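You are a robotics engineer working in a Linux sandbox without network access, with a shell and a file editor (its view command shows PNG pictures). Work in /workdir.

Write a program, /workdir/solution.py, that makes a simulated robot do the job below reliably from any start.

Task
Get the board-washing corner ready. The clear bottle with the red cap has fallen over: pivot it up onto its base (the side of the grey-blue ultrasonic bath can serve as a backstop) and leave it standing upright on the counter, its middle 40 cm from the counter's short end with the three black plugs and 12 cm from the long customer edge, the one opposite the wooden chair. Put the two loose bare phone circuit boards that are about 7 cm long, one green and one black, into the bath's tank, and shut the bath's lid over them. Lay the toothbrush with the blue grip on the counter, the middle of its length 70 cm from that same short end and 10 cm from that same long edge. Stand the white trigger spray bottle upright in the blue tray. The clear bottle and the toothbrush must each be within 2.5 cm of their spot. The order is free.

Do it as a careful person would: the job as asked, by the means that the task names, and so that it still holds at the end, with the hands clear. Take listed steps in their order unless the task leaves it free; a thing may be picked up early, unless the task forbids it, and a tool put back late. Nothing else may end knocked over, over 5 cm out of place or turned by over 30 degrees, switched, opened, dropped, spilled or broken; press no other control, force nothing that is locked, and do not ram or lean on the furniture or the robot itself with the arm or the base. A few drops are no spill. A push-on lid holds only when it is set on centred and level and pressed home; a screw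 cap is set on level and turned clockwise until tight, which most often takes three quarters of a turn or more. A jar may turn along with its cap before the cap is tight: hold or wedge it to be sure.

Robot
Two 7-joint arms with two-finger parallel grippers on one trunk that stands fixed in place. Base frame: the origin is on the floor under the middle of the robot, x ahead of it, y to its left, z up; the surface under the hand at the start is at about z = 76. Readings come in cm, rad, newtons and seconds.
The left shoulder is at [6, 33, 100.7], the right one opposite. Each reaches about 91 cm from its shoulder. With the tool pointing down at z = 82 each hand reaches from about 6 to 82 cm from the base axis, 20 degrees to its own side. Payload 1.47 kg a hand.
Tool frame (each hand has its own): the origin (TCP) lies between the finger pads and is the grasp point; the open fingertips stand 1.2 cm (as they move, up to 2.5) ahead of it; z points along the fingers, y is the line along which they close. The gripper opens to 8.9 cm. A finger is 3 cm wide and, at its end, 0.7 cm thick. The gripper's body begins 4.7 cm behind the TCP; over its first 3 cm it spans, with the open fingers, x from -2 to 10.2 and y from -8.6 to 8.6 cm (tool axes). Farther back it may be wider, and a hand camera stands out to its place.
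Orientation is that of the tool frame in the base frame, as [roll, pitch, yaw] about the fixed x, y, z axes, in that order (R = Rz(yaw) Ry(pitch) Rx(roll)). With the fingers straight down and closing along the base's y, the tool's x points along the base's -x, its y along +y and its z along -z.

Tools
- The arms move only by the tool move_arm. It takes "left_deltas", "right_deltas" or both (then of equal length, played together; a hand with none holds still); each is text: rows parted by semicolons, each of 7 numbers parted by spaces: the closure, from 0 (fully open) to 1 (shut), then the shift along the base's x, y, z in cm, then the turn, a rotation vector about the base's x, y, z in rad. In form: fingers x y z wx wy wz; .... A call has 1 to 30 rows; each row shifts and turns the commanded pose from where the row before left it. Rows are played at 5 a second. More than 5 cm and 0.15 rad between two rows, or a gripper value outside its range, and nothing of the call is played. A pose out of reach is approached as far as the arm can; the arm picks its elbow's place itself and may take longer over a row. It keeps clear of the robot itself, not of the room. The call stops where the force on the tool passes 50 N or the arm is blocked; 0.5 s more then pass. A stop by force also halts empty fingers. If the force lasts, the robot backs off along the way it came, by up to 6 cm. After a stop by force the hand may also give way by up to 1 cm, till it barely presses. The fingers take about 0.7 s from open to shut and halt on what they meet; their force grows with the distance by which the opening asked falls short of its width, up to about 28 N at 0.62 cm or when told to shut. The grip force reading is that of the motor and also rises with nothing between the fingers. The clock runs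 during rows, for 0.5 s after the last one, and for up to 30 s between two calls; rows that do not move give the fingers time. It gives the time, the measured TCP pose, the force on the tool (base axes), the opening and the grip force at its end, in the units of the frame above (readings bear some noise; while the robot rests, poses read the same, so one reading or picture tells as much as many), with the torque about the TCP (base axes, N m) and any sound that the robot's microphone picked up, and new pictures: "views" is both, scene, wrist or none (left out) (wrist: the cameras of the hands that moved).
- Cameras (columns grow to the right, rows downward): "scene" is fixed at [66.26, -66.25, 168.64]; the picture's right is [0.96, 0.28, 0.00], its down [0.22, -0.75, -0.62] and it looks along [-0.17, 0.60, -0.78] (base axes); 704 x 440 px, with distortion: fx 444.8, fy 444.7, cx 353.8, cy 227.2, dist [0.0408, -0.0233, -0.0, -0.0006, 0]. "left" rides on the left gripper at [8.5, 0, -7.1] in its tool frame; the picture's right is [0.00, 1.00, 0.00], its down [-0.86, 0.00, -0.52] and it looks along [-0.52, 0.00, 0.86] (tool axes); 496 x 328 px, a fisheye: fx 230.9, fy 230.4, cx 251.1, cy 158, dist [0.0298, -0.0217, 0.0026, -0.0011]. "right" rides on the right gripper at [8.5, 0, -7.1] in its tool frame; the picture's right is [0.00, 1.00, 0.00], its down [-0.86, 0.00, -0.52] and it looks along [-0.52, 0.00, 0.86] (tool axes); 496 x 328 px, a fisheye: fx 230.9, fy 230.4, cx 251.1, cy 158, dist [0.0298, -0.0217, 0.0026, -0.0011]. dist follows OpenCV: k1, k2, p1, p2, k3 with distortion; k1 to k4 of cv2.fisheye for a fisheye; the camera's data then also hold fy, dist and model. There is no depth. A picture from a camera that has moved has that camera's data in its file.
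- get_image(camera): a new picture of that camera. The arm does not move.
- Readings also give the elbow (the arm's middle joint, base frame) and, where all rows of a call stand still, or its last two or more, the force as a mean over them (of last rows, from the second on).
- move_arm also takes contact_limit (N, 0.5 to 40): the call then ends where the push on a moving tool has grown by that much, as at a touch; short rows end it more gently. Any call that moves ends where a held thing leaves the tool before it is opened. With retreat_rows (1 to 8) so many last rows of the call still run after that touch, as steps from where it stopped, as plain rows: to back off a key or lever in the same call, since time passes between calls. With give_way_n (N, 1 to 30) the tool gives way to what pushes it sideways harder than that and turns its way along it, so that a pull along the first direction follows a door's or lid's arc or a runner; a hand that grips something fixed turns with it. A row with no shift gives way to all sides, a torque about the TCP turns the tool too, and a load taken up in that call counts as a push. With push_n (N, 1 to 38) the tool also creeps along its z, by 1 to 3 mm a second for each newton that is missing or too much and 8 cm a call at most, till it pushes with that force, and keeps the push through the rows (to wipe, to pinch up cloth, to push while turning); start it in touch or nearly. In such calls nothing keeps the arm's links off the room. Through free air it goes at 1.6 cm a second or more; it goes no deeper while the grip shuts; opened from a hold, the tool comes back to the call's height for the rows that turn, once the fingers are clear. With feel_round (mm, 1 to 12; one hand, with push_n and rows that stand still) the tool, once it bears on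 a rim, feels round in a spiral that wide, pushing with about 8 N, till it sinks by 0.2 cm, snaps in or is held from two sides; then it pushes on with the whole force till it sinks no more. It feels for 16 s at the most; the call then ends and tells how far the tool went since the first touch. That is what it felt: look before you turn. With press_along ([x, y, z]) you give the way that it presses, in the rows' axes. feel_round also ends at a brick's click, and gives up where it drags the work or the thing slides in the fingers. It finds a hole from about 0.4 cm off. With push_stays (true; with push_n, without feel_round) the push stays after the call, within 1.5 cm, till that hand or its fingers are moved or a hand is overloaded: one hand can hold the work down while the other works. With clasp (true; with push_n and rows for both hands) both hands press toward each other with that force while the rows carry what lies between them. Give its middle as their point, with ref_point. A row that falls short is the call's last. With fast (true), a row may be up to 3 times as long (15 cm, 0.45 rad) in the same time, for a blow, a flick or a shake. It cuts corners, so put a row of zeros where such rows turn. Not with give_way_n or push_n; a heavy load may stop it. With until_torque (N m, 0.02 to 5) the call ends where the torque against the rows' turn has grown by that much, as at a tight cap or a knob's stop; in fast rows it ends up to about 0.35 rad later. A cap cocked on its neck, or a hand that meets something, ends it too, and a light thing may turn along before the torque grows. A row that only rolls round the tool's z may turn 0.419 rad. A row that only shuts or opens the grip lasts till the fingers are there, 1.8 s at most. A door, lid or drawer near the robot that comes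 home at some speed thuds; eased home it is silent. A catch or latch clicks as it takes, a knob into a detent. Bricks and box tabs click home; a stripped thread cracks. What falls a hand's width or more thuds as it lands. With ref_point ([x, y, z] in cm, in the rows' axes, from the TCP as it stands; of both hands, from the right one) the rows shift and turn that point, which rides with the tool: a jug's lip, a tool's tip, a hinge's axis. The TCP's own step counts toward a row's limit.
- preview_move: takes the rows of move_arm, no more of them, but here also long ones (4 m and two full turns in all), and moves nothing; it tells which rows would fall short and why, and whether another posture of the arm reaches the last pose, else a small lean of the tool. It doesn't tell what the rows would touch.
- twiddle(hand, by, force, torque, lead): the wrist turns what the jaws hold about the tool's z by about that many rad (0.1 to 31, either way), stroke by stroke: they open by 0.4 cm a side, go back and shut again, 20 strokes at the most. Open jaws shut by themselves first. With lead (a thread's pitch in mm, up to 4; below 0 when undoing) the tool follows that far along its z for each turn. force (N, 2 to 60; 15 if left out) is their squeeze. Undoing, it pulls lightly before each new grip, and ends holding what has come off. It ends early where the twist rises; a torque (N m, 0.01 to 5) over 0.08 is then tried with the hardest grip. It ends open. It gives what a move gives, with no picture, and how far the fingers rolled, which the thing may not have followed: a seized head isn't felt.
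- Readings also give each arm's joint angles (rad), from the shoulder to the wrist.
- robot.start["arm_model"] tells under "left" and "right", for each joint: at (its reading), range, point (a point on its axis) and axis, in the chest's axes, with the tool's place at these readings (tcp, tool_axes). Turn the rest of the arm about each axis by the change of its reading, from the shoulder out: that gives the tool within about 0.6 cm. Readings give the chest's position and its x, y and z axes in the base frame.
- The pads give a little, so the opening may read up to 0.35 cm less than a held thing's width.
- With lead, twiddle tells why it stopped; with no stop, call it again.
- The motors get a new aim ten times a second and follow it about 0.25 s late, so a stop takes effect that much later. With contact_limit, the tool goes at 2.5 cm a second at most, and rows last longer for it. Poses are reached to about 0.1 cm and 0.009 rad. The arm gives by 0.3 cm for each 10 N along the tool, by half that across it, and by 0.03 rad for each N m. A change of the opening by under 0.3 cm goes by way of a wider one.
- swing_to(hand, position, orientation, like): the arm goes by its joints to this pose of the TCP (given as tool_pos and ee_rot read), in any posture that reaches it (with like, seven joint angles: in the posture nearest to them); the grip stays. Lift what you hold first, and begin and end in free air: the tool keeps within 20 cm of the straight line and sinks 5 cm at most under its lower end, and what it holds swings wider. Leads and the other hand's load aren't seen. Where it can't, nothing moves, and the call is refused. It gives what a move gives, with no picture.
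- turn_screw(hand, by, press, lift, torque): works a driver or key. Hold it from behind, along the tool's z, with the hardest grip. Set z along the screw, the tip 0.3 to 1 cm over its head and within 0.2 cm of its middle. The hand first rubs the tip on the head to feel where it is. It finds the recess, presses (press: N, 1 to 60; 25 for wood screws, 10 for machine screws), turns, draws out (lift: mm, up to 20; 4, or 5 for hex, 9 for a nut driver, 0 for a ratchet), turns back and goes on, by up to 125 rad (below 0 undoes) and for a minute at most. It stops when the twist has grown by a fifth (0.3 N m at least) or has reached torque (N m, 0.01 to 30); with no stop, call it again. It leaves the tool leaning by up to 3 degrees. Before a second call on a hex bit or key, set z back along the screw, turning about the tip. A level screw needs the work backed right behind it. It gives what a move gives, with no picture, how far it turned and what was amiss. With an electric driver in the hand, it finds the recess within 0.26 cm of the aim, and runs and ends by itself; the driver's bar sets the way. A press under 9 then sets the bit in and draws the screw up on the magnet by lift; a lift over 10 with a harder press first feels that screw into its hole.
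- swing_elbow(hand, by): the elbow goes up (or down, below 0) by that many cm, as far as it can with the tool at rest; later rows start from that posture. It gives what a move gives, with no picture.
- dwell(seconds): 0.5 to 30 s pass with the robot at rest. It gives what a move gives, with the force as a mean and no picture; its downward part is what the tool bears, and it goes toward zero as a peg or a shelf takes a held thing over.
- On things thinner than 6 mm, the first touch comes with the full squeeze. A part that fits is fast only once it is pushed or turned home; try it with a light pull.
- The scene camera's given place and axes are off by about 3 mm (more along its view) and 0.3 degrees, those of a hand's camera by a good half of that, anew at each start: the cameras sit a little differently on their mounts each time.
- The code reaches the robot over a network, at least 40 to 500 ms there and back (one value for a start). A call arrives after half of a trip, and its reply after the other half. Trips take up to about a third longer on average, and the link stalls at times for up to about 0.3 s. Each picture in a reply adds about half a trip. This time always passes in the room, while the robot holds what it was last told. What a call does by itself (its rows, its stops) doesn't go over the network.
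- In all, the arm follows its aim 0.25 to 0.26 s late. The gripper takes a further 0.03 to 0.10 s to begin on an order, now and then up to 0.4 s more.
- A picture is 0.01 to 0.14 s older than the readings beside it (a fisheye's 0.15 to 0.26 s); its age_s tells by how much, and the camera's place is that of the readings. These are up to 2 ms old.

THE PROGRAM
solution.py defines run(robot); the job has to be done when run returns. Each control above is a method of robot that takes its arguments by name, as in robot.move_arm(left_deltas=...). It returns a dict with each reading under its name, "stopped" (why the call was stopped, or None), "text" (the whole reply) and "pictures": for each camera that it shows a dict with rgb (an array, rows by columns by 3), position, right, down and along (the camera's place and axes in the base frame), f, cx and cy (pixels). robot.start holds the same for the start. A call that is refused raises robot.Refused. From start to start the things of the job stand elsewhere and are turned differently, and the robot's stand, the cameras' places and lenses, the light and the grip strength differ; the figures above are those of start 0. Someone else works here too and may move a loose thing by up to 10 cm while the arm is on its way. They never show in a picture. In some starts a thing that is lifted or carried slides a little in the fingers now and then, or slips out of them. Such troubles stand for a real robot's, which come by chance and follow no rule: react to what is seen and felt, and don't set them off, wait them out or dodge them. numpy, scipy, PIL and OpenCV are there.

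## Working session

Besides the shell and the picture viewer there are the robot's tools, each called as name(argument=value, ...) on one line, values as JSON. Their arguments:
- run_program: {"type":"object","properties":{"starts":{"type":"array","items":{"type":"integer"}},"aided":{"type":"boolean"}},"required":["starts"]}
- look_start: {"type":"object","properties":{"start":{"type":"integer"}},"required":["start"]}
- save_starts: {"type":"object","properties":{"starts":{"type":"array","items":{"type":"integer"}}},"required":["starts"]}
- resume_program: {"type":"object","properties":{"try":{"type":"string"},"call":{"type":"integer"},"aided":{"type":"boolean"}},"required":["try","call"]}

Start 0 reads:
time_s: 0.0
left_tool_pos: [35.21, 17.12, 112.98]
left_ee_rot: [-3.141, 0.0, -3.141]
left_wrist_force: [0.1, -0.6, 0.3]
left_torque: [-0.01, -0.03, 0.0]
left_grip_width: 8.86
left_grip_force: 0.1
left_joint angles: [1.189, -0.548, -0.473, 2.009, -0.241, 1.628, -2.379]
left_elbow: [4.13, 44.47, 128.18]
right_tool_pos: [38.41, -7.64, 108.33]
right_ee_rot: [3.142, 0.0, -3.142]
right_wrist_force: [0.4, 0.0, -0.4]
right_torque: [-0.01, -0.05, -0.03]
right_grip_width: 8.91
right_grip_force: 0.1
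right_joint angles: [0.738, -0.227, -0.065, 1.946, -0.014, 1.422, -2.464]
right_elbow: [5.21, -34.28, 130.4]
chest position: [0.01, -0.01, 100.71]
chest axes: [[1.0, 0.0, 0.0], [0.0, 1.0, 0.0], [0.0, 0.0, 1.0]]
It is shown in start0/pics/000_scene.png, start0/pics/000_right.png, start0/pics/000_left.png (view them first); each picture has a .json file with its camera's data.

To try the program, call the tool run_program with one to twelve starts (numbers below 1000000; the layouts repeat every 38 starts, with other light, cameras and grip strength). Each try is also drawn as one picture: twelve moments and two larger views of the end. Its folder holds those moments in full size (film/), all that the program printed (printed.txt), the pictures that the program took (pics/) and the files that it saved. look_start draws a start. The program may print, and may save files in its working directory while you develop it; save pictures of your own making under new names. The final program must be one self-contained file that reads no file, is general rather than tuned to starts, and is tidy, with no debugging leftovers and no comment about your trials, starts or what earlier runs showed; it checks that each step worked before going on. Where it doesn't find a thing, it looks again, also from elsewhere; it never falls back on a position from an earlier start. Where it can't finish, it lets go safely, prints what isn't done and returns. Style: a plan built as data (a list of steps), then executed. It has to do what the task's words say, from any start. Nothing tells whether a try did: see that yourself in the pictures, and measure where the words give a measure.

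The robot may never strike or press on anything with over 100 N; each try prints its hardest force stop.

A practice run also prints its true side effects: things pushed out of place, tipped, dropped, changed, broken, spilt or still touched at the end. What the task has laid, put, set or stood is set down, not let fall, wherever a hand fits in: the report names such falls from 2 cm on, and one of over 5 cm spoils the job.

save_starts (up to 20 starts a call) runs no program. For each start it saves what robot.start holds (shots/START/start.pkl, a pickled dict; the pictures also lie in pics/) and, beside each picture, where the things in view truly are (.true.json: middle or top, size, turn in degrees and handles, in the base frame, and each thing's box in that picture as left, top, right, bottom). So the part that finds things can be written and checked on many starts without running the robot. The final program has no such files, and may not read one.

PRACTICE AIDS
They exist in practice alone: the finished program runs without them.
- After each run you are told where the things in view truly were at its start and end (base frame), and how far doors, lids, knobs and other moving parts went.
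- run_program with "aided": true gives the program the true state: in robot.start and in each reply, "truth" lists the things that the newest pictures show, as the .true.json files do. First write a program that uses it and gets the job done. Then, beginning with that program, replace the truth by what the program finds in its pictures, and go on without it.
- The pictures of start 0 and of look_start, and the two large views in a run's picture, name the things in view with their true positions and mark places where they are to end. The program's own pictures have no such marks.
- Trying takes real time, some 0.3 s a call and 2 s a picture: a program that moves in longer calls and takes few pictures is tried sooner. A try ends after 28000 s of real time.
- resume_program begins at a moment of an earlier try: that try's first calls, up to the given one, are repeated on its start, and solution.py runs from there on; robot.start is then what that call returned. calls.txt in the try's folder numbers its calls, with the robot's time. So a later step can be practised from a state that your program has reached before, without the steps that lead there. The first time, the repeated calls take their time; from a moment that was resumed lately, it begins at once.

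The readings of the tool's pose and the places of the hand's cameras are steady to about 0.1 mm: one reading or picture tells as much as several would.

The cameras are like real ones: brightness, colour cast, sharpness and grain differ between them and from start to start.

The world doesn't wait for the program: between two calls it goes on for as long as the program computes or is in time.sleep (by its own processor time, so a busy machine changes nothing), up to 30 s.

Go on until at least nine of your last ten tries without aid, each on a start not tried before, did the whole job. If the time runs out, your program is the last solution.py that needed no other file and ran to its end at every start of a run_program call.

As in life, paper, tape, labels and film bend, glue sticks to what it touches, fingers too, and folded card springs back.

```bash
cd /workdir; ls -laR . | head -50; cat start0/pics/*.json; nproc; free -g; python3 -V; python3 -c "import cv2, scipy, numpy; print(cv2.__version__, scipy.__version__, numpy.__version__)"; pip list 2>/dev/null
```

```text
.:
total 16
drwxr-xr-x  4 agent agent 4096 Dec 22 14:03 .
drwxr-xr-x 22 root  root  4096 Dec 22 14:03 ..
drwxr-xr-x  2 agent agent 4096 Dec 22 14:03 pics
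drwxr-xr-x  3 agent agent 4096 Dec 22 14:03 start0

./pics:
total 8
drwxr-xr-x 2 agent agent 4096 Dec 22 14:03 .
drwxr-xr-x 4 agent agent 4096 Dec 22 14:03 ..

./start0:
total 12
drwxr-xr-x 3 agent agent 4096 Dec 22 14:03 .
drwxr-xr-x 4 agent agent 4096 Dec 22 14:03 ..
drwxr-xr-x 2 agent agent 4096 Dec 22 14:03 pics

./start0/pics:
total 1052
drwxr-xr-x 2 agent agent   4096 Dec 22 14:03 .
drwxr-xr-x 3 agent agent   4096 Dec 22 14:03 ..
-rw-r--r-- 1 agent agent    267 Jan  1  1970 000_left.json
-rw-r--r-- 1 agent agent 275604 Jan  1  1970 000_left.png
-rw-r--r-- 1 agent agent    269 Jan  1  1970 000_right.json
-rw-r--r-- 1 agent agent 273392 Jan  1  1970 000_right.png
-rw-r--r-- 1 agent agent    272 Jan  1  1970 000_scene.json
-rw-r--r-- 1 agent agent 500136 Jan  1  1970 000_scene.png
{"position": [26.57, 17.1, 119.97], "right": [0.0, 1.0, -0.0007], "down": [0.8556, 0.0004, 0.5177], "along": [0.5177, -0.0007, -0.8556], "f": 230.9, "cx": 251.1, "cy": 158.0, "fy": 230.4, "dist": [0.0298, -0.0217, 0.0026, -0.0011], "model": "fisheye", "age_s": 0.221}{"position": [29.84, -7.61, 115.42], "right": [-0.0, 1.0, -0.0002], "down": [0.8559, 0.0002, 0.5172], "along": [0.5172, -0.0001, -0.8559], "f": 230.9, "cx": 251.1, "cy": 158.0, "fy": 230.4, "dist": [0.0298, -0.0217, 0.0026, -0.0011], "model": "fisheye", "age_s": 0.196}{"position": [66.26, -66.25, 168.64], "right": [0.9606, 0.278, 0.0], "down": [0.2175, -0.7515, -0.6229], "along": [-0.1732, 0.5983, -0.7823], "f": 444.8, "cx": 353.8, "cy": 227.2, "fy": 444.7, "dist": [0.0408, -0.0233, -0.0, -0.0006, 0], "model": "radial", "age_s": 0.088}2
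               total        used        free      shared  buff/cache   available
Mem:               3           0           3           0           0           3
Swap:              0           0           0
Python 3.13.15
4.12.0 1.16.1 2.3.5
```

View /workdir/start0/pics/000_scene.png

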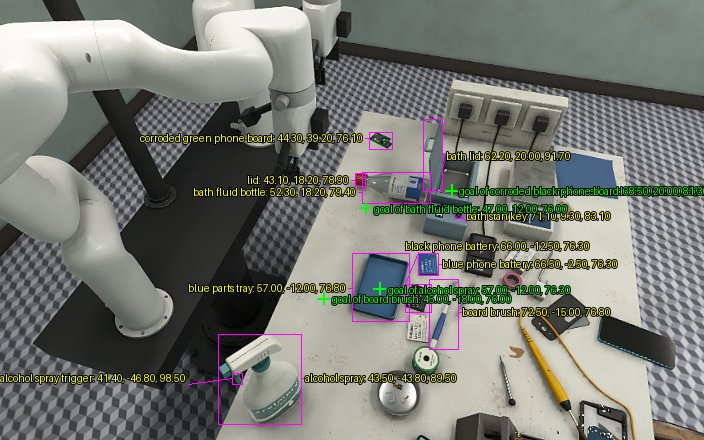

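View /workdir/start0/pics/000_right.png

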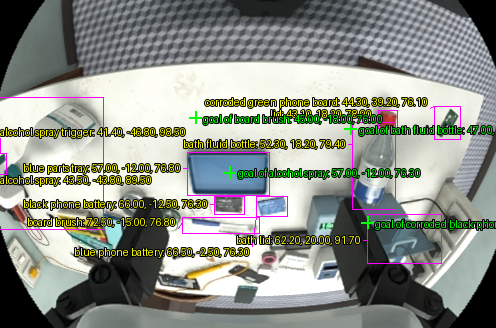

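View /workdir/start0/pics/000_left.png

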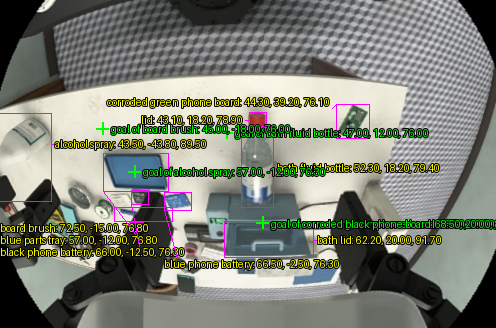

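save_starts(starts=[0,1,2,3,4,5,6,7,8,9,10,11,12,13,14,15,16,17,18,19])

```text
shots/0: start.pkl, pics/000_scene.true.json, pics/000_right.true.json, pics/000_left.true.json
shots/1: start.pkl, pics/000_scene.true.json, pics/000_right.true.json, pics/000_left.true.json
shots/2: start.pkl, pics/000_scene.true.json, pics/000_right.true.json, pics/000_left.true.json
shots/3: start.pkl, pics/000_scene.true.json, pics/000_right.true.json, pics/000_left.true.json
shots/4: start.pkl, pics/000_scene.true.json, pics/000_right.true.json, pics/000_left.true.json
shots/5: start.pkl, pics/000_scene.true.json, pics/000_right.true.json, pics/000_left.true.json
shots/6: start.pkl, pics/000_scene.true.json, pics/000_right.true.json, pics/000_left.true.json
shots/7: start.pkl, pics/000_scene.true.json, pics/000_right.true.json, pics/000_left.true.json
shots/8: start.pkl, pics/000_scene.true.json, pics/000_right.true.json, pics/000_left.true.json
shots/9: start.pkl, pics/000_scene.true.json, pics/000_right.true.json, pics/000_left.true.json
shots/10: start.pkl, pics/000_scene.true.json, pics/000_right.true.json, pics/000_left.true.json
shots/11: start.pkl, pics/000_scene.true.json, pics/000_right.true.json, pics/000_left.true.json
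shots/12: start.pkl, pics/000_scene.true.json, pics/000_right.true.json, pics/000_left.true.json
shots/13: start.pkl, pics/000_scene.true.json, pics/000_right.true.json, pics/000_left.true.json
shots/14: start.pkl, pics/000_scene.true.json, pics/000_right.true.json, pics/000_left.true.json
shots/15: start.pkl, pics/000_scene.true.json, pics/000_right.true.json, pics/000_left.true.json
shots/16: start.pkl, pics/000_scene.true.json, pics/000_right.true.json, pics/000_left.true.json
shots/17: start.pkl, pics/000_scene.true.json, pics/000_right.true.json, pics/000_left.true.json
shots/18: start.pkl, pics/000_scene.true.json, pics/000_right.true.json, pics/000_left.true.json
shots/19: start.pkl, pics/000_scene.true.json, pics/000_right.true.json, pics/000_left.true.json
```

```bash
cd /workdir; ls -R shots/0; cat shots/0/pics/000_scene.true.json; echo; cat shots/0/pics/000_left.true.json; python3 -c "
import pickle
d=pickle.load(open('shots/0/start.pkl','rb'))
for k,v in d.items():
    if k=='pictures':
        for c,p in v.items(): print(c,{a:(b if a!='rgb' else b.shape) for a,b in p.items()})
    else: print(k,':',v)
"
```

```text
shots/0:
pics
start.pkl

shots/0/pics:
000_left.json
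000_left.png
000_left.true.json
000_right.json
000_right.png
000_right.true.json
000_scene.json
000_scene.png
000_scene.true.json
{"time_s": 0.0, "things": [{"name": "bath fluid bottle", "centre": [52.3, 18.2, 79.4], "size": [6.6, 6.6, 19.8], "yaw": 92.0, "tilt": 93, "foot_top_z": [74.5, 84.3], "box": [362, 172, 430, 203]}, {"name": "customer side", "top": [47.5, -28.0, 76.0], "size": [140.0, 23.0], "yaw": 90.0}, {"name": "corroded green phone board", "centre": [44.3, 39.2, 76.1], "size": [7.2, 4.4, 0.3], "yaw": -21.0, "tilt": 0, "foot_top_z": [76.0, 76.3], "box": [369, 132, 392, 149]}, {"name": "ultrasonic tank", "top": [68.5, 20.0, 81.3], "size": [12.4, 7.0], "yaw": 90.0}, {"name": "bath lid", "centre": [62.2, 20.0, 91.7], "handles": [[59.6, 20.0, 94.4]], "moves": "turns", "axis": [0.0, -1.0, 0.0], "pivot": [63.3, 20.0, 86.1], "now": 100.0, "shut_open": [0.0, 100.0], "box": [423, 119, 442, 191]}, {"name": "board brush", "centre": [72.5, -15.0, 76.8], "size": [19.0, 1.5, 1.7], "yaw": 82.0, "tilt": 0, "foot_top_z": [76.0, 77.7], "handles": [[72.0, -18.8, 76.4]], "box": [429, 279, 458, 349]}, {"name": "alcohol spray", "centre": [43.5, -43.8, 89.5], "size": [11.1, 5.8, 27.0], "yaw": 55.0, "tilt": 0, "foot_top_z": [76.0, 103.0], "box": [218, 334, 301, 424]}, {"name": "blue parts tray", "top": [57.0, -12.0, 76.3], "size": [15.0, 9.0], "yaw": 90.0}, {"name": "lid", "centre": [43.1, 18.2, 78.9], "size": [3.5, 3.5, 2.2], "yaw": 92.0, "tilt": 93, "foot_top_z": [76.5, 81.3], "box": [355, 173, 365, 186]}, {"name": "blue parts tray", "centre": [57.0, -12.0, 76.8], "size": [16.0, 10.0, 1.6], "yaw": 90.0, "tilt": 0, "foot_top_z": [76.0, 77.6], "box": [352, 253, 409, 321]}, {"name": "alcohol spray trigger", "centre": [41.4, -46.8, 98.5], "handles": [[41.0, -47.4, 98.0]], "moves": "turns",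 "axis": [0.82, -0.57, 0.0], "pivot": [41.6, -46.5, 100.8], "now": -0.0, "shut_open": [0.0, 20.0], "box": [232, 373, 242, 384]}, {"name": "black phone battery", "centre": [66.0, -12.5, 76.3], "size": [6.3, 4.5, 0.6], "yaw": 86.0, "tilt": 0, "foot_top_z": [76.0, 76.5], "box": [405, 284, 431, 312]}, {"name": "blue phone battery", "centre": [66.5, -2.5, 76.3], "size": [6.3, 4.5, 0.6], "yaw": 104.0, "tilt": 0, "foot_top_z": [76.0, 76.5], "box": [418, 253, 438, 275]}, {"name": "bath start key", "centre": [71.1, 9.3, 83.1], "handles": [[71.1, 9.3, 83.3]], "moves": "slides", "axis": [0.0, 0.0, -1.0], "now": -0.0, "shut_open": [0.0, 0.2], "box": [454, 212, 462, 218]}]}
{"time_s": 0.0, "things": [{"name": "bath fluid bottle", "centre": [52.3, 18.2, 79.4], "size": [6.6, 6.6, 19.8], "yaw": 92.0, "tilt": 93, "foot_top_z": [74.5, 84.3], "box": [241, 126, 273, 207]}, {"name": "customer side", "top": [47.5, -28.0, 76.0], "size": [140.0, 23.0], "yaw": 90.0}, {"name": "corroded green phone board", "centre": [44.3, 39.2, 76.1], "size": [7.2, 4.4, 0.3], "yaw": -21.0, "tilt": 0, "foot_top_z": [76.0, 76.3], "box": [336, 104, 369, 138]}, {"name": "ultrasonic tank", "top": [68.5, 20.0, 81.3], "size": [12.4, 7.0], "yaw": 90.0}, {"name": "bath lid", "centre": [62.2, 20.0, 91.7], "handles": [[59.6, 20.0, 94.4]], "moves": "turns", "axis": [0.0, -1.0, 0.0], "pivot": [63.3, 20.0, 86.1], "now": 100.0, "shut_open": [0.0, 100.0], "box": [224, 221, 313, 257]}, {"name": "board brush", "centre": [72.5, -15.0, 76.8], "size": [19.0, 1.5, 1.7], "yaw": 82.0, "tilt": 0, "foot_top_z": [76.0, 77.7], "handles": [[72.0, -18.8, 76.4]], "box": [114, 207, 172, 221]}, {"name": "alcohol spray", "centre": [43.5, -43.8, 89.5], "size": [11.1, 5.8, 27.0], "yaw": 55.0, "tilt": 0, "foot_top_z": [76.0, 103.0], "box": [-11, 113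, 51, 201]}, {"name": "blue parts tray", "top": [57.0, -12.0, 76.3], "size": [15.0, 9.0], "yaw": 90.0}, {"name": "lid", "centre": [43.1, 18.2, 78.9], "size": [3.5, 3.5, 2.2], "yaw": 92.0, "tilt": 93, "foot_top_z": [76.5, 81.3], "box": [249, 112, 266, 129]}, {"name": "blue parts tray", "centre": [57.0, -12.0, 76.8], "size": [16.0, 10.0, 1.6], "yaw": 90.0, "tilt": 0, "foot_top_z": [76.0, 77.6], "box": [103, 153, 168, 191]}, {"name": "alcohol spray trigger", "centre": [41.4, -46.8, 98.5], "handles": [[41.0, -47.4, 98.0]], "moves": "turns", "axis": [0.82, -0.57, 0.0], "pivot": [41.6, -46.5, 100.8], "now": -0.0, "shut_open": [0.0, 20.0]}, {"name": "black phone battery", "centre": [66.0, -12.5, 76.3], "size": [6.3, 4.5, 0.6], "yaw": 86.0, "tilt": 0, "foot_top_z": [76.0, 76.5], "box": [131, 190, 148, 204]}, {"name": "blue phone battery", "centre": [66.5, -2.5, 76.3], "size": [6.3, 4.5, 0.6], "yaw": 104.0, "tilt": 0, "foot_top_z": [76.0, 76.5], "box": [164, 192, 191, 210]}, {"name": "bath start key", "centre": [71.1, 9.3, 83.1], "handles": [[71.1, 9.3, 83.3]], "moves": "slides", "axis": [0.0, 0.0, -1.0], "now": -0.0, "shut_open": [0.0, 0.2]}]}stopped : None
text : time_s: 0.0
left_tool_pos: [35.21, 17.12, 112.98]
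left_ee_rot: [-3.141, 0.0, -3.141]
left_wrist_force: [0.1, -0.6, 0.3]
left_torque: [-0.01, -0.03, 0.0]
left_grip_width: 8.86
left_grip_force: 0.1
left_joint angles: [1.189, -0.548, -0.473, 2.009, -0.241, 1.628, -2.379]
left_elbow: [4.13, 44.47, 128.18]
right_tool_pos: [38.41, -7.64, 108.33]
right_ee_rot: [3.142, 0.0, -3.142]
right_wrist_force: [0.4, 0.0, -0.4]
right_torque: [-0.01, -0.05, -0.03]
right_grip_width: 8.91
right_grip_force: 0.1
right_joint angles: [0.738, -0.227, -0.065, 1.946, -0.014, 1.422, -2.464]
right_elbow: [5.21, -34.28, 130.4]
chest position: [0.01, -0.01, 100.71]
chest axes: [[1.0, 0.0, 0.0], [0.0, 1.0, 0.0], [0.0, 0.0, 1.0]]
time_s : 0.0
left_tool_pos : [35.21, 17.12, 112.98]
left_ee_rot : [-3.141, 0.0, -3.141]
left_wrist_force : [0.1, -0.6, 0.3]
left_torque : [-0.01, -0.03, 0.0]
left_grip_width : 8.86
left_grip_force : 0.1
left_joint angles : [1.189, -0.548, -0.473, 2.009, -0.241, 1.628, -2.379]
left_elbow : [4.13, 44.47, 128.18]
right_tool_pos : [38.41, -7.64, 108.33]
right_ee_rot : [3.142, 0.0, -3.142]
right_wrist_force : [0.4, 0.0, -0.4]
right_torque : [-0.01, -0.05, -0.03]
right_grip_width : 8.91
right_grip_force : 0.1
right_joint angles : [0.738, -0.227, -0.065, 1.946, -0.014, 1.422, -2.464]
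right_elbow : [5.21, -34.28, 130.4]
chest position : [0.01, -0.01, 100.71]
chest axes : [[1.0, 0.0, 0.0], [0.0, 1.0, 0.0], [0.0, 0.0, 1.0]]
scene {'position': array([ 66.26, -66.25, 168.64]), 'right': array([0.9606, 0.278 , 0.    ]), 'down': array([ 0.2175, -0.7515, -0.6229]), 'along': array([-0.1732,  0.5983, -0.7823]), 'f': 444.8, 'cx': 353.8, 'cy': 227.2, 'fy': 444.7, 'dist': array([ 0.0408, -0.0233, -0.    , -0.0006,  0.    ]), 'model': 'radial', 'age_s': 0.088, 'rgb': (440, 704, 3)}
right {'position': array([ 29.84,  -7.61, 115.42]), 'right': array([-0.e+00,  1.e+00, -2.e-04]), 'down': array([8.559e-01, 2.000e-04, 5.172e-01]), 'along': array([ 5.172e-01, -1.000e-04, -8.559e-01]), 'f': 230.9, 'cx': 251.1, 'cy': 158.0, 'fy': 230.4, 'dist': array([ 0.0298, -0.0217,  0.0026, -0.0011]), 'model': 'fisheye', 'age_s': 0.196, 'rgb': (328, 496, 3)}
left {'position': array([ 26.57,  17.1 , 119.97]), 'right': array([ 0.e+00,  1.e+00, -7.e-04]), 'down': array([8.556e-01, 4.000e-04, 5.177e-01]), 'along': array([ 5.177e-01, -7.000e-04, -8.556e-01]), 'f': 230.9, 'cx': 251.1, 'cy': 158.0, 'fy': 230.4, 'dist': array([ 0.0298, -0.0217,  0.0026, -0.0011]), 'model': 'fisheye', 'age_s': 0.221, 'rgb': (328, 496, 3)}
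arm_model : {'left': {'at': [1.18857, -0.54856, -0.47333, 2.0087, -0.24033, 1.62892, -2.37941], 'range': [[-3.05433, 3.05433], [-2.02458, 2.05949], [-3.05433, 3.05433], [-0.05236, 3.15905], [-3.05433, 3.05433], [-1.65806, 3.10669], [-3.05433, 3.05433]], 'point': [[6.0, 33.0, 0.0], [6.0, 33.0, 0.0], [0.3, 47.17, 25.0], [4.01, 44.37, 27.44], [29.7, 22.39, 36.95], [29.7, 22.39, 36.95], [35.19, 17.14, 27.26]], 'axis': [[0.0, 0.0, -1.0], [0.9278, 0.373, 0.0], [0.1945, -0.4838, -0.8533], [0.6808, 0.6929, -0.2377], [-0.722, 0.6894, -0.0584], [0.6906, 0.7233, 0.0], [-0.0002, 0.0002, 1.0]], 'slides': [False, False, False, False, False, False, False], 'tcp': [35.2, 17.14, 12.28], 'tool_axes': [[-1.0, 0.0002, -0.0002], [0.0002, 1.0, -0.0002], [0.0002, -0.0002, -1.0]]}, 'right': {'at': [0.73897, -0.22689, -0.06545, 1.94552, -0.01466, 1.42262, -2.46423], 'range': [[-3.05433, 3.05433], [-2.02458, 2.05949], [-3.05433, 3.05433], [-0.05236, 3.15905], [-3.05433, 3.05433], [-1.65806, 3.10669], [-3.05433, 3.05433]], 'point': [[6.0, -33.0, 0.0], [6.0, -33.0, 0.0], [1.13, -37.44, 28.55], [5.13, -34.26, 29.73], [32.49, -12.39, 32.33], [32.49, -12.39, 32.33], [38.41, -7.63, 22.63]], 'axis': [[0.0, 0.0, 1.0], [-0.6736, 0.7391, 0.0], [-0.1663, -0.1515, 0.9744], [-0.625, 0.7805, 0.0147], [0.7706, 0.6199, -0.1478], [-0.6268, 0.7792, 0.0002], [-0.0002, 0.0001, -1.0]], 'slides': [False, False, False, False, False, False, False], 'tcp': [38.41, -7.63, 7.65], 'tool_axes': [[-1.0, 0.0, 0.0002], [0.0, 1.0, 0.0001], [-0.0002, 0.0001, -1.0]]}}
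```

save_starts(starts=[20,21,22,23,24,25,26,27,28,29,30,31,32,33,34,35,36,37])

```text
shots/20: start.pkl, pics/000_scene.true.json, pics/000_right.true.json, pics/000_left.true.json
shots/21: start.pkl, pics/000_scene.true.json, pics/000_right.true.json, pics/000_left.true.json
shots/22: start.pkl, pics/000_scene.true.json, pics/000_right.true.json, pics/000_left.true.json
shots/23: start.pkl, pics/000_scene.true.json, pics/000_right.true.json, pics/000_left.true.json
shots/24: start.pkl, pics/000_scene.true.json, pics/000_right.true.json, pics/000_left.true.json
shots/25: start.pkl, pics/000_scene.true.json, pics/000_right.true.json, pics/000_left.true.json
shots/26: start.pkl, pics/000_scene.true.json, pics/000_right.true.json, pics/000_left.true.json
shots/27: start.pkl, pics/000_scene.true.json, pics/000_right.true.json, pics/000_left.true.json
shots/28: start.pkl, pics/000_scene.true.json, pics/000_right.true.json, pics/000_left.true.json
shots/29: start.pkl, pics/000_scene.true.json, pics/000_right.true.json, pics/000_left.true.json
shots/30: start.pkl, pics/000_scene.true.json, pics/000_right.true.json, pics/000_left.true.json
shots/31: start.pkl, pics/000_scene.true.json, pics/000_right.true.json, pics/000_left.true.json
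shots/32: start.pkl, pics/000_scene.true.json, pics/000_right.true.json, pics/000_left.true.json
shots/33: start.pkl, pics/000_scene.true.json, pics/000_right.true.json, pics/000_left.true.json
shots/34: start.pkl, pics/000_scene.true.json, pics/000_right.true.json, pics/000_left.true.json
shots/35: start.pkl, pics/000_scene.true.json, pics/000_right.true.json, pics/000_left.true.json
shots/36: start.pkl, pics/000_scene.true.json, pics/000_right.true.json, pics/000_left.true.json
shots/37: start.pkl, pics/000_scene.true.json, pics/000_right.true.json, pics/000_left.true.json
```

```bash
cd /workdir; mkdir -p dev v; python3 -c "
import cv2
im=cv2.imread('shots/0/pics/000_scene.png')
cv2.imwrite('v/a.png',cv2.resize(im,None,fx=2.5,fy=2.5,interpolation=cv2.INTER_CUBIC))
"
```

```text
(no output)
```

View /workdir/v/a.png

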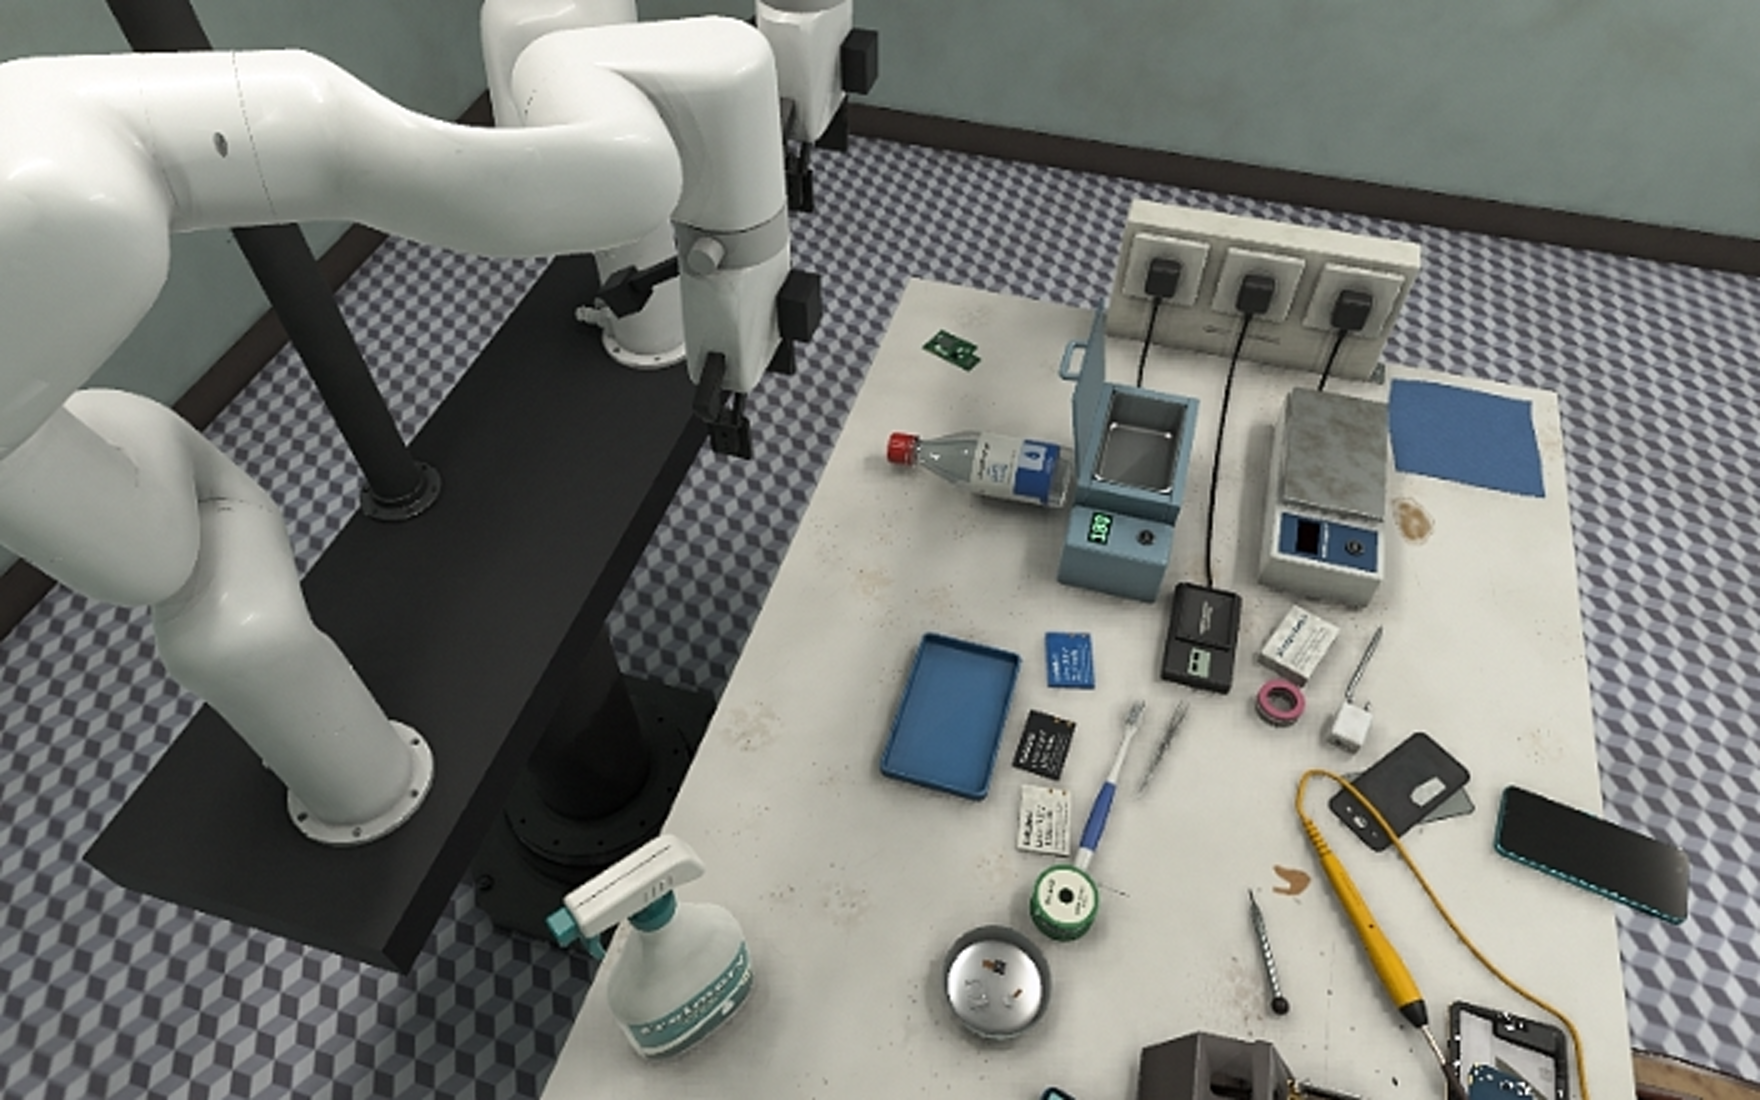

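```bash
cd /workdir; cat > dev/tab.py <<'E'
import json,glob,collections,pickle
T=collections.defaultdict(dict)
for s in range(38):
    for c in ('scene','left','right'):
        for t in json.load(open(f'shots/{s}/pics/000_{c}.true.json'))['things']:
            key=t['name']+('_top' if 'top' in t else '')
            T[key].setdefault(s,dict(t,seen=''))['seen']+=c[0] if 'box' in t else ''
for k,v in T.items():
    print('==',k,len(v))
    if 'batter' in k or 'trigger' in k or k=='lid' or 'key' in k or k=='blue parts tray_top' or 'tank' in k: continue
    for s,t in sorted(v.items()):
        print(s,t.get('centre',t.get('top')),t.get('size') if s<2 else '',t.get('yaw',t.get('now')),t.get('tilt',''),t.get('handles',''),t['seen'])
E
python3 dev/tab.py
```

```text
== bath fluid bottle 38
0 [52.3, 18.2, 79.4] [6.6, 6.6, 19.8] 92.0 93  slr
1 [57.8, 14.9, 79.2] [6.6, 6.6, 19.8] 90.0 90  slr
2 [52.8, 14.9, 79.2]  90.0 90  slr
3 [42.7, 23.0, 79.2]  90.0 90  slr
4 [57.8, 19.9, 79.2]  90.0 90  slr
5 [52.7, 19.8, 79.2]  90.0 90  slr
6 [52.8, 14.9, 79.2]  90.0 90  slr
7 [56.2, 10.1, 79.2]  97.0 90  slr
8 [47.8, 19.9, 79.2]  90.0 90  slr
9 [52.3, 22.4, 79.2]  93.0 90  slr
10 [62.8, 24.9, 79.2]  90.0 90  slr
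11 [47.8, 29.9, 79.2]  90.0 90  slr
12 [57.8, 24.9, 79.2]  90.0 90  slr
13 [52.8, 19.9, 79.2]  90.0 90  slr
14 [52.2, 19.9, 79.3]  89.0 93  slr
15 [52.8, 24.9, 79.2]  90.0 90  slr
16 [57.9, 18.4, 79.2]  89.0 90  slr
17 [52.8, 19.9, 79.2]  90.0 90  slr
18 [57.8, 19.9, 79.2]  90.0 90  slr
19 [57.8, 19.9, 79.2]  90.0 90  slr
20 [57.5, 19.8, 79.5]  90.0 90  slr
21 [57.8, 19.9, 79.2]  90.0 90  slr
22 [57.8, 14.9, 79.2]  90.0 90  slr
23 [52.7, 19.8, 79.2]  90.0 90  slr
24 [52.8, 19.9, 79.2]  90.0 90  slr
25 [57.6, 20.3, 79.3]  87.0 90  slr
26 [47.8, 19.9, 79.2]  90.0 90  slr
27 [57.4, 17.4, 79.3]  85.0 90  slr
28 [52.8, 19.9, 79.2]  90.0 90  slr
29 [57.8, 19.9, 79.2]  90.0 90  slr
30 [56.1, 14.9, 79.2]  99.0 90  slr
31 [57.7, 19.9, 79.5]  90.0 90  slr
32 [57.4, -31.5, 79.2]  43.0 90  slr
33 [57.8, 19.9, 79.2]  90.0 90  slr
34 [52.8, 19.9, 79.2]  90.0 90  slr
35 [57.8, 14.9, 79.2]  90.0 90  slr
36 [57.8, 24.9, 79.2]  90.0 90  slr
37 [57.8, 19.9, 79.2]  90.0 90  slr
== customer side_top 38
0 [47.5, -28.0, 76.0] [140.0, 23.0] 90.0   
1 [52.5, -33.0, 76.0] [140.0, 23.0] 90.0   
2 [47.5, -33.0, 76.0]  90.0   
3 [37.5, -23.0, 76.0]  90.0   
4 [52.5, -28.0, 76.0]  90.0   
5 [47.5, -28.0, 76.0]  90.0   
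6 [47.5, -33.0, 76.0]  90.0   
7 [52.5, -33.0, 76.0]  90.0   
8 [42.5, -28.0, 76.0]  90.0   
9 [47.5, -23.0, 76.0]  90.0   
10 [57.5, -23.0, 76.0]  90.0   
11 [42.5, -18.0, 76.0]  90.0   
12 [52.5, -23.0, 76.0]  90.0   
13 [47.5, -28.0, 76.0]  90.0   
14 [47.5, -28.0, 76.0]  90.0   
15 [47.5, -23.0, 76.0]  90.0   
16 [52.5, -28.0, 76.0]  90.0   
17 [47.5, -28.0, 76.0]  90.0   
18 [52.5, -28.0, 76.0]  90.0   
19 [52.5, -28.0, 76.0]  90.0   
20 [52.5, -28.0, 76.0]  90.0   
21 [52.5, -28.0, 76.0]  90.0   
22 [52.5, -33.0, 76.0]  90.0   
23 [47.5, -28.0, 76.0]  90.0   
24 [47.5, -28.0, 76.0]  90.0   
25 [52.5, -23.0, 76.0]  90.0   
26 [42.5, -28.0, 76.0]  90.0   
27 [52.5, -28.0, 76.0]  90.0   
28 [47.5, -28.0, 76.0]  90.0   
29 [52.5, -28.0, 76.0]  90.0   
30 [52.5, -28.0, 76.0]  90.0   
31 [52.5, -28.0, 76.0]  90.0   
32 [20.8, -60.5, 76.0]  45.0   
33 [52.5, -28.0, 76.0]  90.0   
34 [47.5, -28.0, 76.0]  90.0   
35 [52.5, -33.0, 76.0]  90.0   
36 [52.5, -23.0, 76.0]  90.0   
37 [52.5, -28.0, 76.0]  90.0   
== corroded green phone board 38
0 [44.3, 39.2, 76.1] [7.2, 4.4, 0.3] -21.0 0  slr
1 [44.3, 25.6, 76.1] [7.2, 4.4, 0.3] 96.0 0  slr
2 [44.9, 31.6, 76.1]  -76.0 0  slr
3 [41.0, 46.7, 76.1]  -50.0 0  slr
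4 [46.1, 39.2, 76.1]  -139.0 0  slr
5 [45.3, 21.7, 76.1]  -21.0 0  slr
6 [56.8, 21.0, 76.1]  161.0 0  slr
7 [57.9, 18.1, 76.1]  113.0 0  slr
8 [33.6, 25.4, 76.1]  -111.0 0  slr
9 [55.5, 28.6, 76.1]  113.0 0  lr
10 [67.6, 32.6, 76.1]  83.0 0  slr
11 [51.8, 36.8, 76.1]  164.0 0  slr
12 [42.5, 39.9, 76.1]  109.0 0  slr
13 [41.3, 31.4, 76.1]  -75.0 0  slr
14 [58.5, 21.3, 76.2]  -104.0 0  sl
15 [41.7, 42.4, 76.1]  1.0 0  slr
16 [49.6, 25.7, 76.1]  -11.0 0  slr
17 [38.1, 31.6, 76.1]  6.0 0  slr
18 [51.1, 28.6, 76.1]  23.0 0  slr
19 [53.9, 33.1, 76.1]  160.0 0  slr
20 [58.2, 20.2, 76.1]  167.0 0  s
21 [62.0, 33.3, 76.1]  155.0 0  slr
22 [53.3, 27.3, 76.1]  -39.0 0  slr
23 [45.3, 19.8, 76.1]  -159.0 0  slr
24 [43.8, 27.7, 76.1]  -136.0 0  slr
25 [53.1, 31.7, 76.1]  -117.0 0  slr
26 [37.2, 35.1, 76.1]  -71.0 0  slr
27 [49.7, 30.4, 76.1]  162.0 0  slr
28 [55.1, 42.4, 76.1]  -117.0 0  slr
29 [55.0, 27.4, 76.1]  -99.0 0  slr
30 [59.7, 22.1, 76.1]  24.0 0  slr
31 [61.7, 33.6, 76.1]  -128.0 0  slr
32 [64.1, -13.2, 76.1]  16.0 0  slr
33 [63.1, 42.5, 76.1]  77.0 0  slr
34 [38.6, 24.3, 76.1]  -29.0 0  slr
35 [64.5, 37.5, 76.1]  -112.0 0  slr
36 [52.8, 43.0, 76.1]  -159.0 0  slr
37 [50.9, 27.0, 76.1]  1.0 0  slr
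== ultrasonic tank_top 32
== bath lid 38
0 [62.2, 20.0, 91.7] None 100.0  [[59.6, 20.0, 94.4]] slr
1 [67.2, 15.0, 91.7] None 100.0  [[64.6, 15.0, 94.4]] slr
2 [62.2, 15.0, 91.7]  100.0  [[59.6, 15.0, 94.4]] slr
3 [52.3, 25.1, 91.7]  99.8  [[49.8, 25.1, 94.4]] slr
4 [67.2, 20.0, 91.7]  100.0  [[64.6, 20.0, 94.4]] slr
5 [62.2, 20.0, 91.7]  100.0  [[59.6, 20.0, 94.4]] slr
6 [62.2, 15.0, 91.7]  100.0  [[59.6, 15.0, 94.4]] slr
7 [67.2, 15.0, 91.7]  100.0  [[64.6, 15.0, 94.4]] slr
8 [57.2, 20.0, 91.7]  100.0  [[54.6, 20.0, 94.4]] slr
9 [62.2, 25.0, 91.7]  100.0  [[59.6, 25.0, 94.4]] slr
10 [72.2, 25.0, 91.7]  100.0  [[69.6, 25.0, 94.4]] slr
11 [57.2, 30.0, 91.7]  100.0  [[54.6, 30.0, 94.4]] slr
12 [67.2, 25.0, 91.7]  100.0  [[64.6, 25.0, 94.4]] slr
13 [62.2, 20.0, 91.7]  100.0  [[59.6, 20.0, 94.4]] slr
14 [62.2, 20.0, 91.7]  100.0  [[59.6, 20.0, 94.4]] slr
15 [62.2, 25.0, 91.7]  100.0  [[59.6, 25.0, 94.4]] slr
16 [67.3, 20.0, 91.7]  100.0  [[64.7, 20.0, 94.4]] slr
17 [62.2, 20.0, 91.7]  100.0  [[59.6, 20.0, 94.4]] slr
18 [67.2, 20.0, 91.7]  100.0  [[64.6, 20.0, 94.4]] slr
19 [67.2, 20.0, 91.7]  100.0  [[64.6, 20.0, 94.4]] slr
20 [67.2, 20.0, 91.7]  100.0  [[64.6, 20.0, 94.4]] slr
21 [67.2, 20.0, 91.7]  100.0  [[64.6, 20.0, 94.4]] slr
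22 [67.2, 15.0, 91.7]  100.0  [[64.6, 15.0, 94.4]] slr
23 [62.3, 20.1, 91.7]  99.7  [[59.8, 20.1, 94.4]] slr
24 [62.2, 20.0, 91.7]  100.0  [[59.6, 20.0, 94.4]] slr
25 [67.2, 25.0, 91.7]  100.0  [[64.6, 25.0, 94.4]] slr
26 [57.2, 20.0, 91.7]  100.0  [[54.6, 20.0, 94.4]] slr
27 [67.2, 20.0, 91.7]  100.0  [[64.6, 20.0, 94.4]] slr
28 [62.2, 20.0, 91.7]  100.0  [[59.6, 20.0, 94.4]] slr
29 [67.2, 20.0, 91.7]  100.0  [[64.6, 20.0, 94.4]] slr
30 [67.2, 20.0, 91.7]  100.0  [[64.6, 20.0, 94.4]] slr
31 [67.2, 20.0, 91.7]  100.0  [[64.6, 20.0, 94.4]] slr
32 [65.2, -37.0, 91.7]  100.0  [[63.4, -35.1, 94.4]] slr
33 [67.2, 20.0, 91.7]  100.0  [[64.6, 20.0, 94.4]] slr
34 [62.2, 20.0, 91.7]  100.0  [[59.6, 20.0, 94.4]] slr
35 [67.2, 15.0, 91.7]  100.0  [[64.6, 15.0, 94.4]] slr
36 [67.2, 25.0, 91.7]  100.0  [[64.6, 25.0, 94.4]] slr
37 [67.2, 20.0, 91.7]  100.0  [[64.6, 20.0, 94.4]] slr
== board brush 38
0 [72.5, -15.0, 76.8] [19.0, 1.5, 1.7] 82.0 0 [[72.0, -18.8, 76.4]] slr
1 [77.5, -20.0, 76.8] [19.0, 1.5, 1.7] 82.0 0 [[77.0, -23.7, 76.4]] slr
2 [72.5, -20.0, 76.8]  82.0 0 [[72.0, -23.8, 76.4]] slr
3 [62.5, -10.0, 76.8]  82.0 0 [[62.0, -13.7, 76.4]] slr
4 [77.5, -15.0, 76.8]  82.0 0 [[77.0, -18.8, 76.4]] slr
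5 [72.5, -15.0, 76.8]  82.0 0 [[72.0, -18.7, 76.4]] slr
6 [72.5, -20.0, 76.8]  82.0 0 [[72.0, -23.7, 76.4]] slr
7 [77.5, -20.0, 76.8]  82.0 0 [[77.0, -23.7, 76.4]] slr
8 [67.5, -15.0, 76.8]  82.0 0 [[67.0, -18.8, 76.4]] slr
9 [72.5, -10.0, 76.8]  82.0 0 [[72.0, -13.8, 76.4]] slr
10 [82.5, -10.0, 76.8]  82.0 0 [[82.0, -13.7, 76.4]] slr
11 [67.5, -5.0, 76.8]  82.0 0 [[67.0, -8.7, 76.4]] slr
12 [77.5, -10.0, 76.8]  82.0 0 [[77.0, -13.7, 76.4]] slr
13 [72.5, -15.0, 76.8]  82.0 0 [[72.0, -18.8, 76.4]] slr
14 [72.5, -15.0, 76.8]  82.0 0 [[72.0, -18.8, 76.4]] slr
15 [72.5, -10.0, 76.8]  82.0 0 [[72.0, -13.8, 76.4]] slr
16 [77.5, -15.0, 76.8]  82.0 0 [[77.0, -18.8, 76.4]] slr
17 [72.5, -15.0, 76.8]  82.0 0 [[72.0, -18.7, 76.4]] slr
18 [77.5, -15.0, 76.8]  82.0 0 [[77.0, -18.7, 76.4]] slr
19 [77.5, -15.0, 76.8]  82.0 0 [[77.0, -18.8, 76.4]] slr
20 [77.5, -15.0, 76.8]  82.0 0 [[77.0, -18.7, 76.4]] slr
21 [77.5, -15.0, 76.8]  82.0 0 [[77.0, -18.7, 76.4]] slr
22 [77.5, -20.0, 76.8]  82.0 0 [[77.0, -23.7, 76.4]] slr
23 [72.5, -15.0, 76.8]  82.0 0 [[72.0, -18.7, 76.4]] slr
24 [72.5, -15.0, 76.8]  82.0 0 [[72.0, -18.8, 76.4]] slr
25 [77.5, -10.0, 76.8]  82.0 0 [[77.0, -13.8, 76.4]] slr
26 [67.5, -15.0, 76.8]  82.0 0 [[67.0, -18.8, 76.4]] slr
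27 [77.5, -15.0, 76.8]  82.0 0 [[77.0, -18.7, 76.4]] slr
28 [72.5, -15.0, 76.8]  82.0 0 [[72.0, -18.8, 76.4]] slr
29 [77.5, -15.0, 76.8]  82.0 0 [[77.0, -18.7, 76.4]] slr
30 [77.5, -15.0, 76.8]  82.0 0 [[77.0, -18.7, 76.4]] slr
31 [77.5, -15.0, 76.8]  82.0 0 [[77.0, -18.7, 76.4]] slr
32 [47.7, -69.0, 76.8]  37.0 0 [[44.7, -71.2, 76.4]] slr
33 [77.5, -15.0, 76.8]  82.0 0 [[77.0, -18.7, 76.4]] slr
34 [72.5, -15.0, 76.8]  82.0 0 [[72.0, -18.7, 76.4]] slr
35 [77.5, -20.0, 76.8]  82.0 0 [[77.0, -23.8, 76.4]] slr
36 [77.5, -10.0, 76.8]  82.0 0 [[77.0, -13.7, 76.4]] slr
37 [77.5, -15.0, 76.8]  82.0 0 [[77.0, -18.7, 76.4]] slr
== alcohol spray 38
0 [43.5, -43.8, 89.5] [11.1, 5.8, 27.0] 55.0 0  slr
1 [53.8, -67.0, 89.5] [11.1, 5.8, 27.0] -140.0 0  slr
2 [46.6, -42.6, 89.5]  -132.0 0  slr
3 [40.2, -50.8, 89.5]  -136.0 0  slr
4 [45.4, -41.3, 89.5]  115.0 0  slr
5 [39.2, -50.0, 89.5]  4.0 0  slr
6 [47.7, -72.3, 89.5]  -165.0 0  slr
7 [51.7, -68.1, 89.5]  135.0 0  slr
8 [46.1, -39.9, 89.5]  -173.0 0  slr
9 [41.7, -48.4, 89.5]  -66.0 0  slr
10 [50.5, -61.0, 89.5]  -122.0 0  slr
11 [52.2, -52.8, 89.5]  -129.0 0  slr
12 [58.7, -50.4, 89.5]  90.0 0  slr
13 [55.5, -60.2, 89.5]  -88.0 0  slr
14 [43.6, -46.2, 89.5]  79.0 0  slr
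15 [47.8, -39.0, 89.5]  102.0 0  slr
16 [43.1, -50.1, 89.5]  84.0 0  slr
17 [49.2, -70.7, 89.5]  -167.0 0  slr
18 [44.9, -51.0, 89.5]  -30.0 0  slr
19 [44.1, -39.0, 89.5]  -61.0 0  slr
20 [52.9, -49.6, 89.5]  -175.0 0  slr
21 [51.1, -41.3, 89.5]  115.0 0  slr
22 [63.1, -67.7, 89.5]  128.0 0  slr
23 [40.8, -70.5, 89.5]  140.0 0  slr
24 [45.6, -72.2, 89.5]  140.0 0  slr
25 [46.6, -64.5, 89.5]  -75.0 0  slr
26 [35.1, -41.5, 89.5]  -90.0 0  slr
27 [54.6, -60.6, 89.5]  -114.0 0  slr
28 [55.6, -46.7, 89.5]  28.0 0  slr
29 [64.2, -57.6, 89.5]  55.0 0  slr
30 [55.7, -49.5, 89.5]  133.0 0  slr
31 [43.5, -44.8, 89.5]  -114.0 0  slr
32 [-0.8, -77.1, 89.5]  175.0 0  s
33 [49.3, -60.8, 89.5]  25.0 0  slr
34 [55.6, -51.4, 89.5]  -13.0 0  slr
35 [60.5, -32.7, 89.5]  114.0 0  slr
36 [58.6, -40.4, 89.5]  139.0 0  slr
37 [46.3, -64.6, 89.5]  24.0 0  slr
== blue parts tray_top 38
== lid 38
== blue parts tray 24
0 [57.0, -12.0, 76.8] [16.0, 10.0, 1.6] 90.0 0  slr
2 [56.1, -13.3, 76.8]  108.0 0  slr
3 [47.0, -7.0, 76.8]  90.0 0  slr
4 [60.6, -11.5, 76.8]  -82.0 0  slr
6 [57.0, -17.0, 76.8]  90.0 0  slr
8 [51.7, -20.9, 76.8]  -81.0 0  slr
9 [53.9, 1.1, 76.8]  91.0 0  slr
11 [50.2, -3.7, 76.8]  79.0 0  slr
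12 [62.0, -7.0, 76.8]  90.0 0  slr
13 [56.3, -15.7, 76.8]  87.0 0  slr
15 [54.9, -17.0, 76.8]  -91.0 0  slr
17 [56.2, -14.8, 76.8]  87.0 0  slr
20 [61.5, -3.3, 76.8]  -96.0 0  slr
23 [53.9, -23.4, 76.8]  -92.0 0  slr
24 [57.0, -12.0, 76.8]  90.0 0  slr
25 [62.0, -7.0, 76.8]  90.0 0  slr
26 [51.1, -12.4, 76.8]  99.0 0  slr
28 [54.9, -21.8, 76.8]  91.0 0  slr
30 [62.0, -12.0, 76.8]  90.0 0  slr
32 [38.9, -55.9, 76.8]  45.0 0  slr
34 [56.3, -13.6, 76.8]  107.0 0  slr
35 [46.1, -4.2, 76.8]  174.0 0  slr
36 [61.2, -10.1, 76.8]  102.0 0  slr
37 [62.1, -5.1, 76.8]  -90.0 0  slr
== alcohol spray trigger 16
== black phone battery 8
== blue phone battery 5
== bath start key 9
== corroded black phone board 37
1 [53.5, 34.1, 76.1] [7.2, 4.4, 0.3] 156.0 0  slr
2 [52.7, 26.3, 76.1]  -141.0 0  slr
3 [34.6, 25.8, 76.1]  138.0 0  slr
4 [55.1, 35.7, 76.1]  -157.0 0  slr
5 [52.2, 28.7, 76.1]  -176.0 0  slr
6 [54.4, 31.8, 76.1]  1.0 0  slr
7 [44.6, 17.6, 76.1]  118.0 0  slr
8 [43.7, 28.3, 76.1]  -156.0 0  slr
9 [40.4, 44.2, 76.1]  -63.0 0  slr
10 [61.7, 48.1, 76.1]  7.0 0  slr
11 [33.5, 39.5, 76.1]  -136.0 0  slr
12 [62.5, 32.0, 76.1]  -115.0 0  slr
13 [55.8, 27.3, 76.1]  22.0 0  slr
14 [54.6, 41.5, 76.1]  -178.0 0  slr
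15 [44.3, 28.6, 76.1]  -128.0 0  slr
16 [41.9, 32.9, 76.1]  82.0 0  slr
17 [47.8, 33.6, 76.1]  -51.0 0  slr
18 [63.9, 40.4, 76.1]  -112.0 0  slr
19 [43.0, 28.6, 76.1]  -144.0 0  slr
20 [56.3, 27.4, 76.1]  -163.0 0  slr
21 [48.9, 41.8, 76.1]  -164.0 0  slr
22 [64.5, 26.8, 76.1]  -93.0 0  slr
23 [55.0, 28.0, 76.1]  -80.0 0  slr
24 [47.4, 40.8, 76.1]  -91.0 0  slr
25 [60.4, 26.2, 76.1]  -115.0 0  slr
26 [42.4, 24.4, 76.1]  -79.0 0  slr
27 [62.9, 23.2, 76.1]  -70.0 0  lr
28 [59.7, 34.5, 76.1]  3.0 0  slr
29 [64.3, 42.5, 76.1]  141.0 0  slr
30 [53.7, 29.4, 76.1]  161.0 0  slr
31 [58.5, 20.5, 76.1]  83.0 0  sr
32 [56.9, -11.7, 76.1]  -126.0 0  slr
33 [43.4, 34.9, 76.1]  -109.0 0  slr
34 [40.0, 39.2, 76.1]  -140.0 0  slr
35 [43.6, 36.4, 76.1]  -62.0 0  slr
36 [62.8, 45.6, 76.1]  -63.0 0  slr
37 [63.4, 40.1, 76.1]  -37.0 0  slr
== ultrasonic bath 12
2 [68.5, 12.2, 80.9]  90.0 0  slr
3 [58.6, 22.3, 80.9]  90.0 0  slr
6 [68.5, 12.3, 80.9]  90.0 0  slr
9 [68.5, 22.2, 80.9]  90.0 0  slr
11 [63.5, 27.3, 80.9]  90.0 0  slr
17 [68.5, 17.3, 80.9]  90.0 0  slr
18 [73.5, 17.3, 80.9]  90.0 0  slr
26 [63.5, 17.2, 80.9]  90.0 0  slr
27 [73.5, 17.3, 80.9]  90.0 0  slr
32 [67.7, -43.4, 80.9]  45.0 0  slr
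36 [73.5, 22.3, 80.9]  90.0 0  slr
37 [73.5, 17.3, 80.9]  90.0 0  slr
== white phone battery 3
== ultrasonic bath plug 9
3 [57.0, 50.9, 87.5]  0.0 90  slr
6 [67.0, 40.9, 87.5]  0.0 90  sr
8 [62.0, 45.9, 87.5]  0.0 90  lr
9 [67.0, 50.9, 87.5]  0.0 90  sr
18 [72.0, 45.9, 87.5]  0.0 90  sr
26 [62.0, 45.9, 87.5]  0.0 90  sr
27 [72.0, 45.9, 87.5]  0.0 90  sr
33 [72.0, 45.9, 87.5]  0.0 90  slr
37 [72.0, 45.9, 87.5]  0.0 90  sr
== solder reel 1
23 [71.8, -27.5, 77.5]  90.0 0  slr
== dead sim holder 1
23 [65.2, -36.4, 76.5]  -60.0 0  s
== steel scrap dish 1
23 [66.5, -35.5, 77.1]  90.0 0  slr
== ultrasonic bath cord 1
26 [62.4, 38.7, 78.0]  None   slr
```

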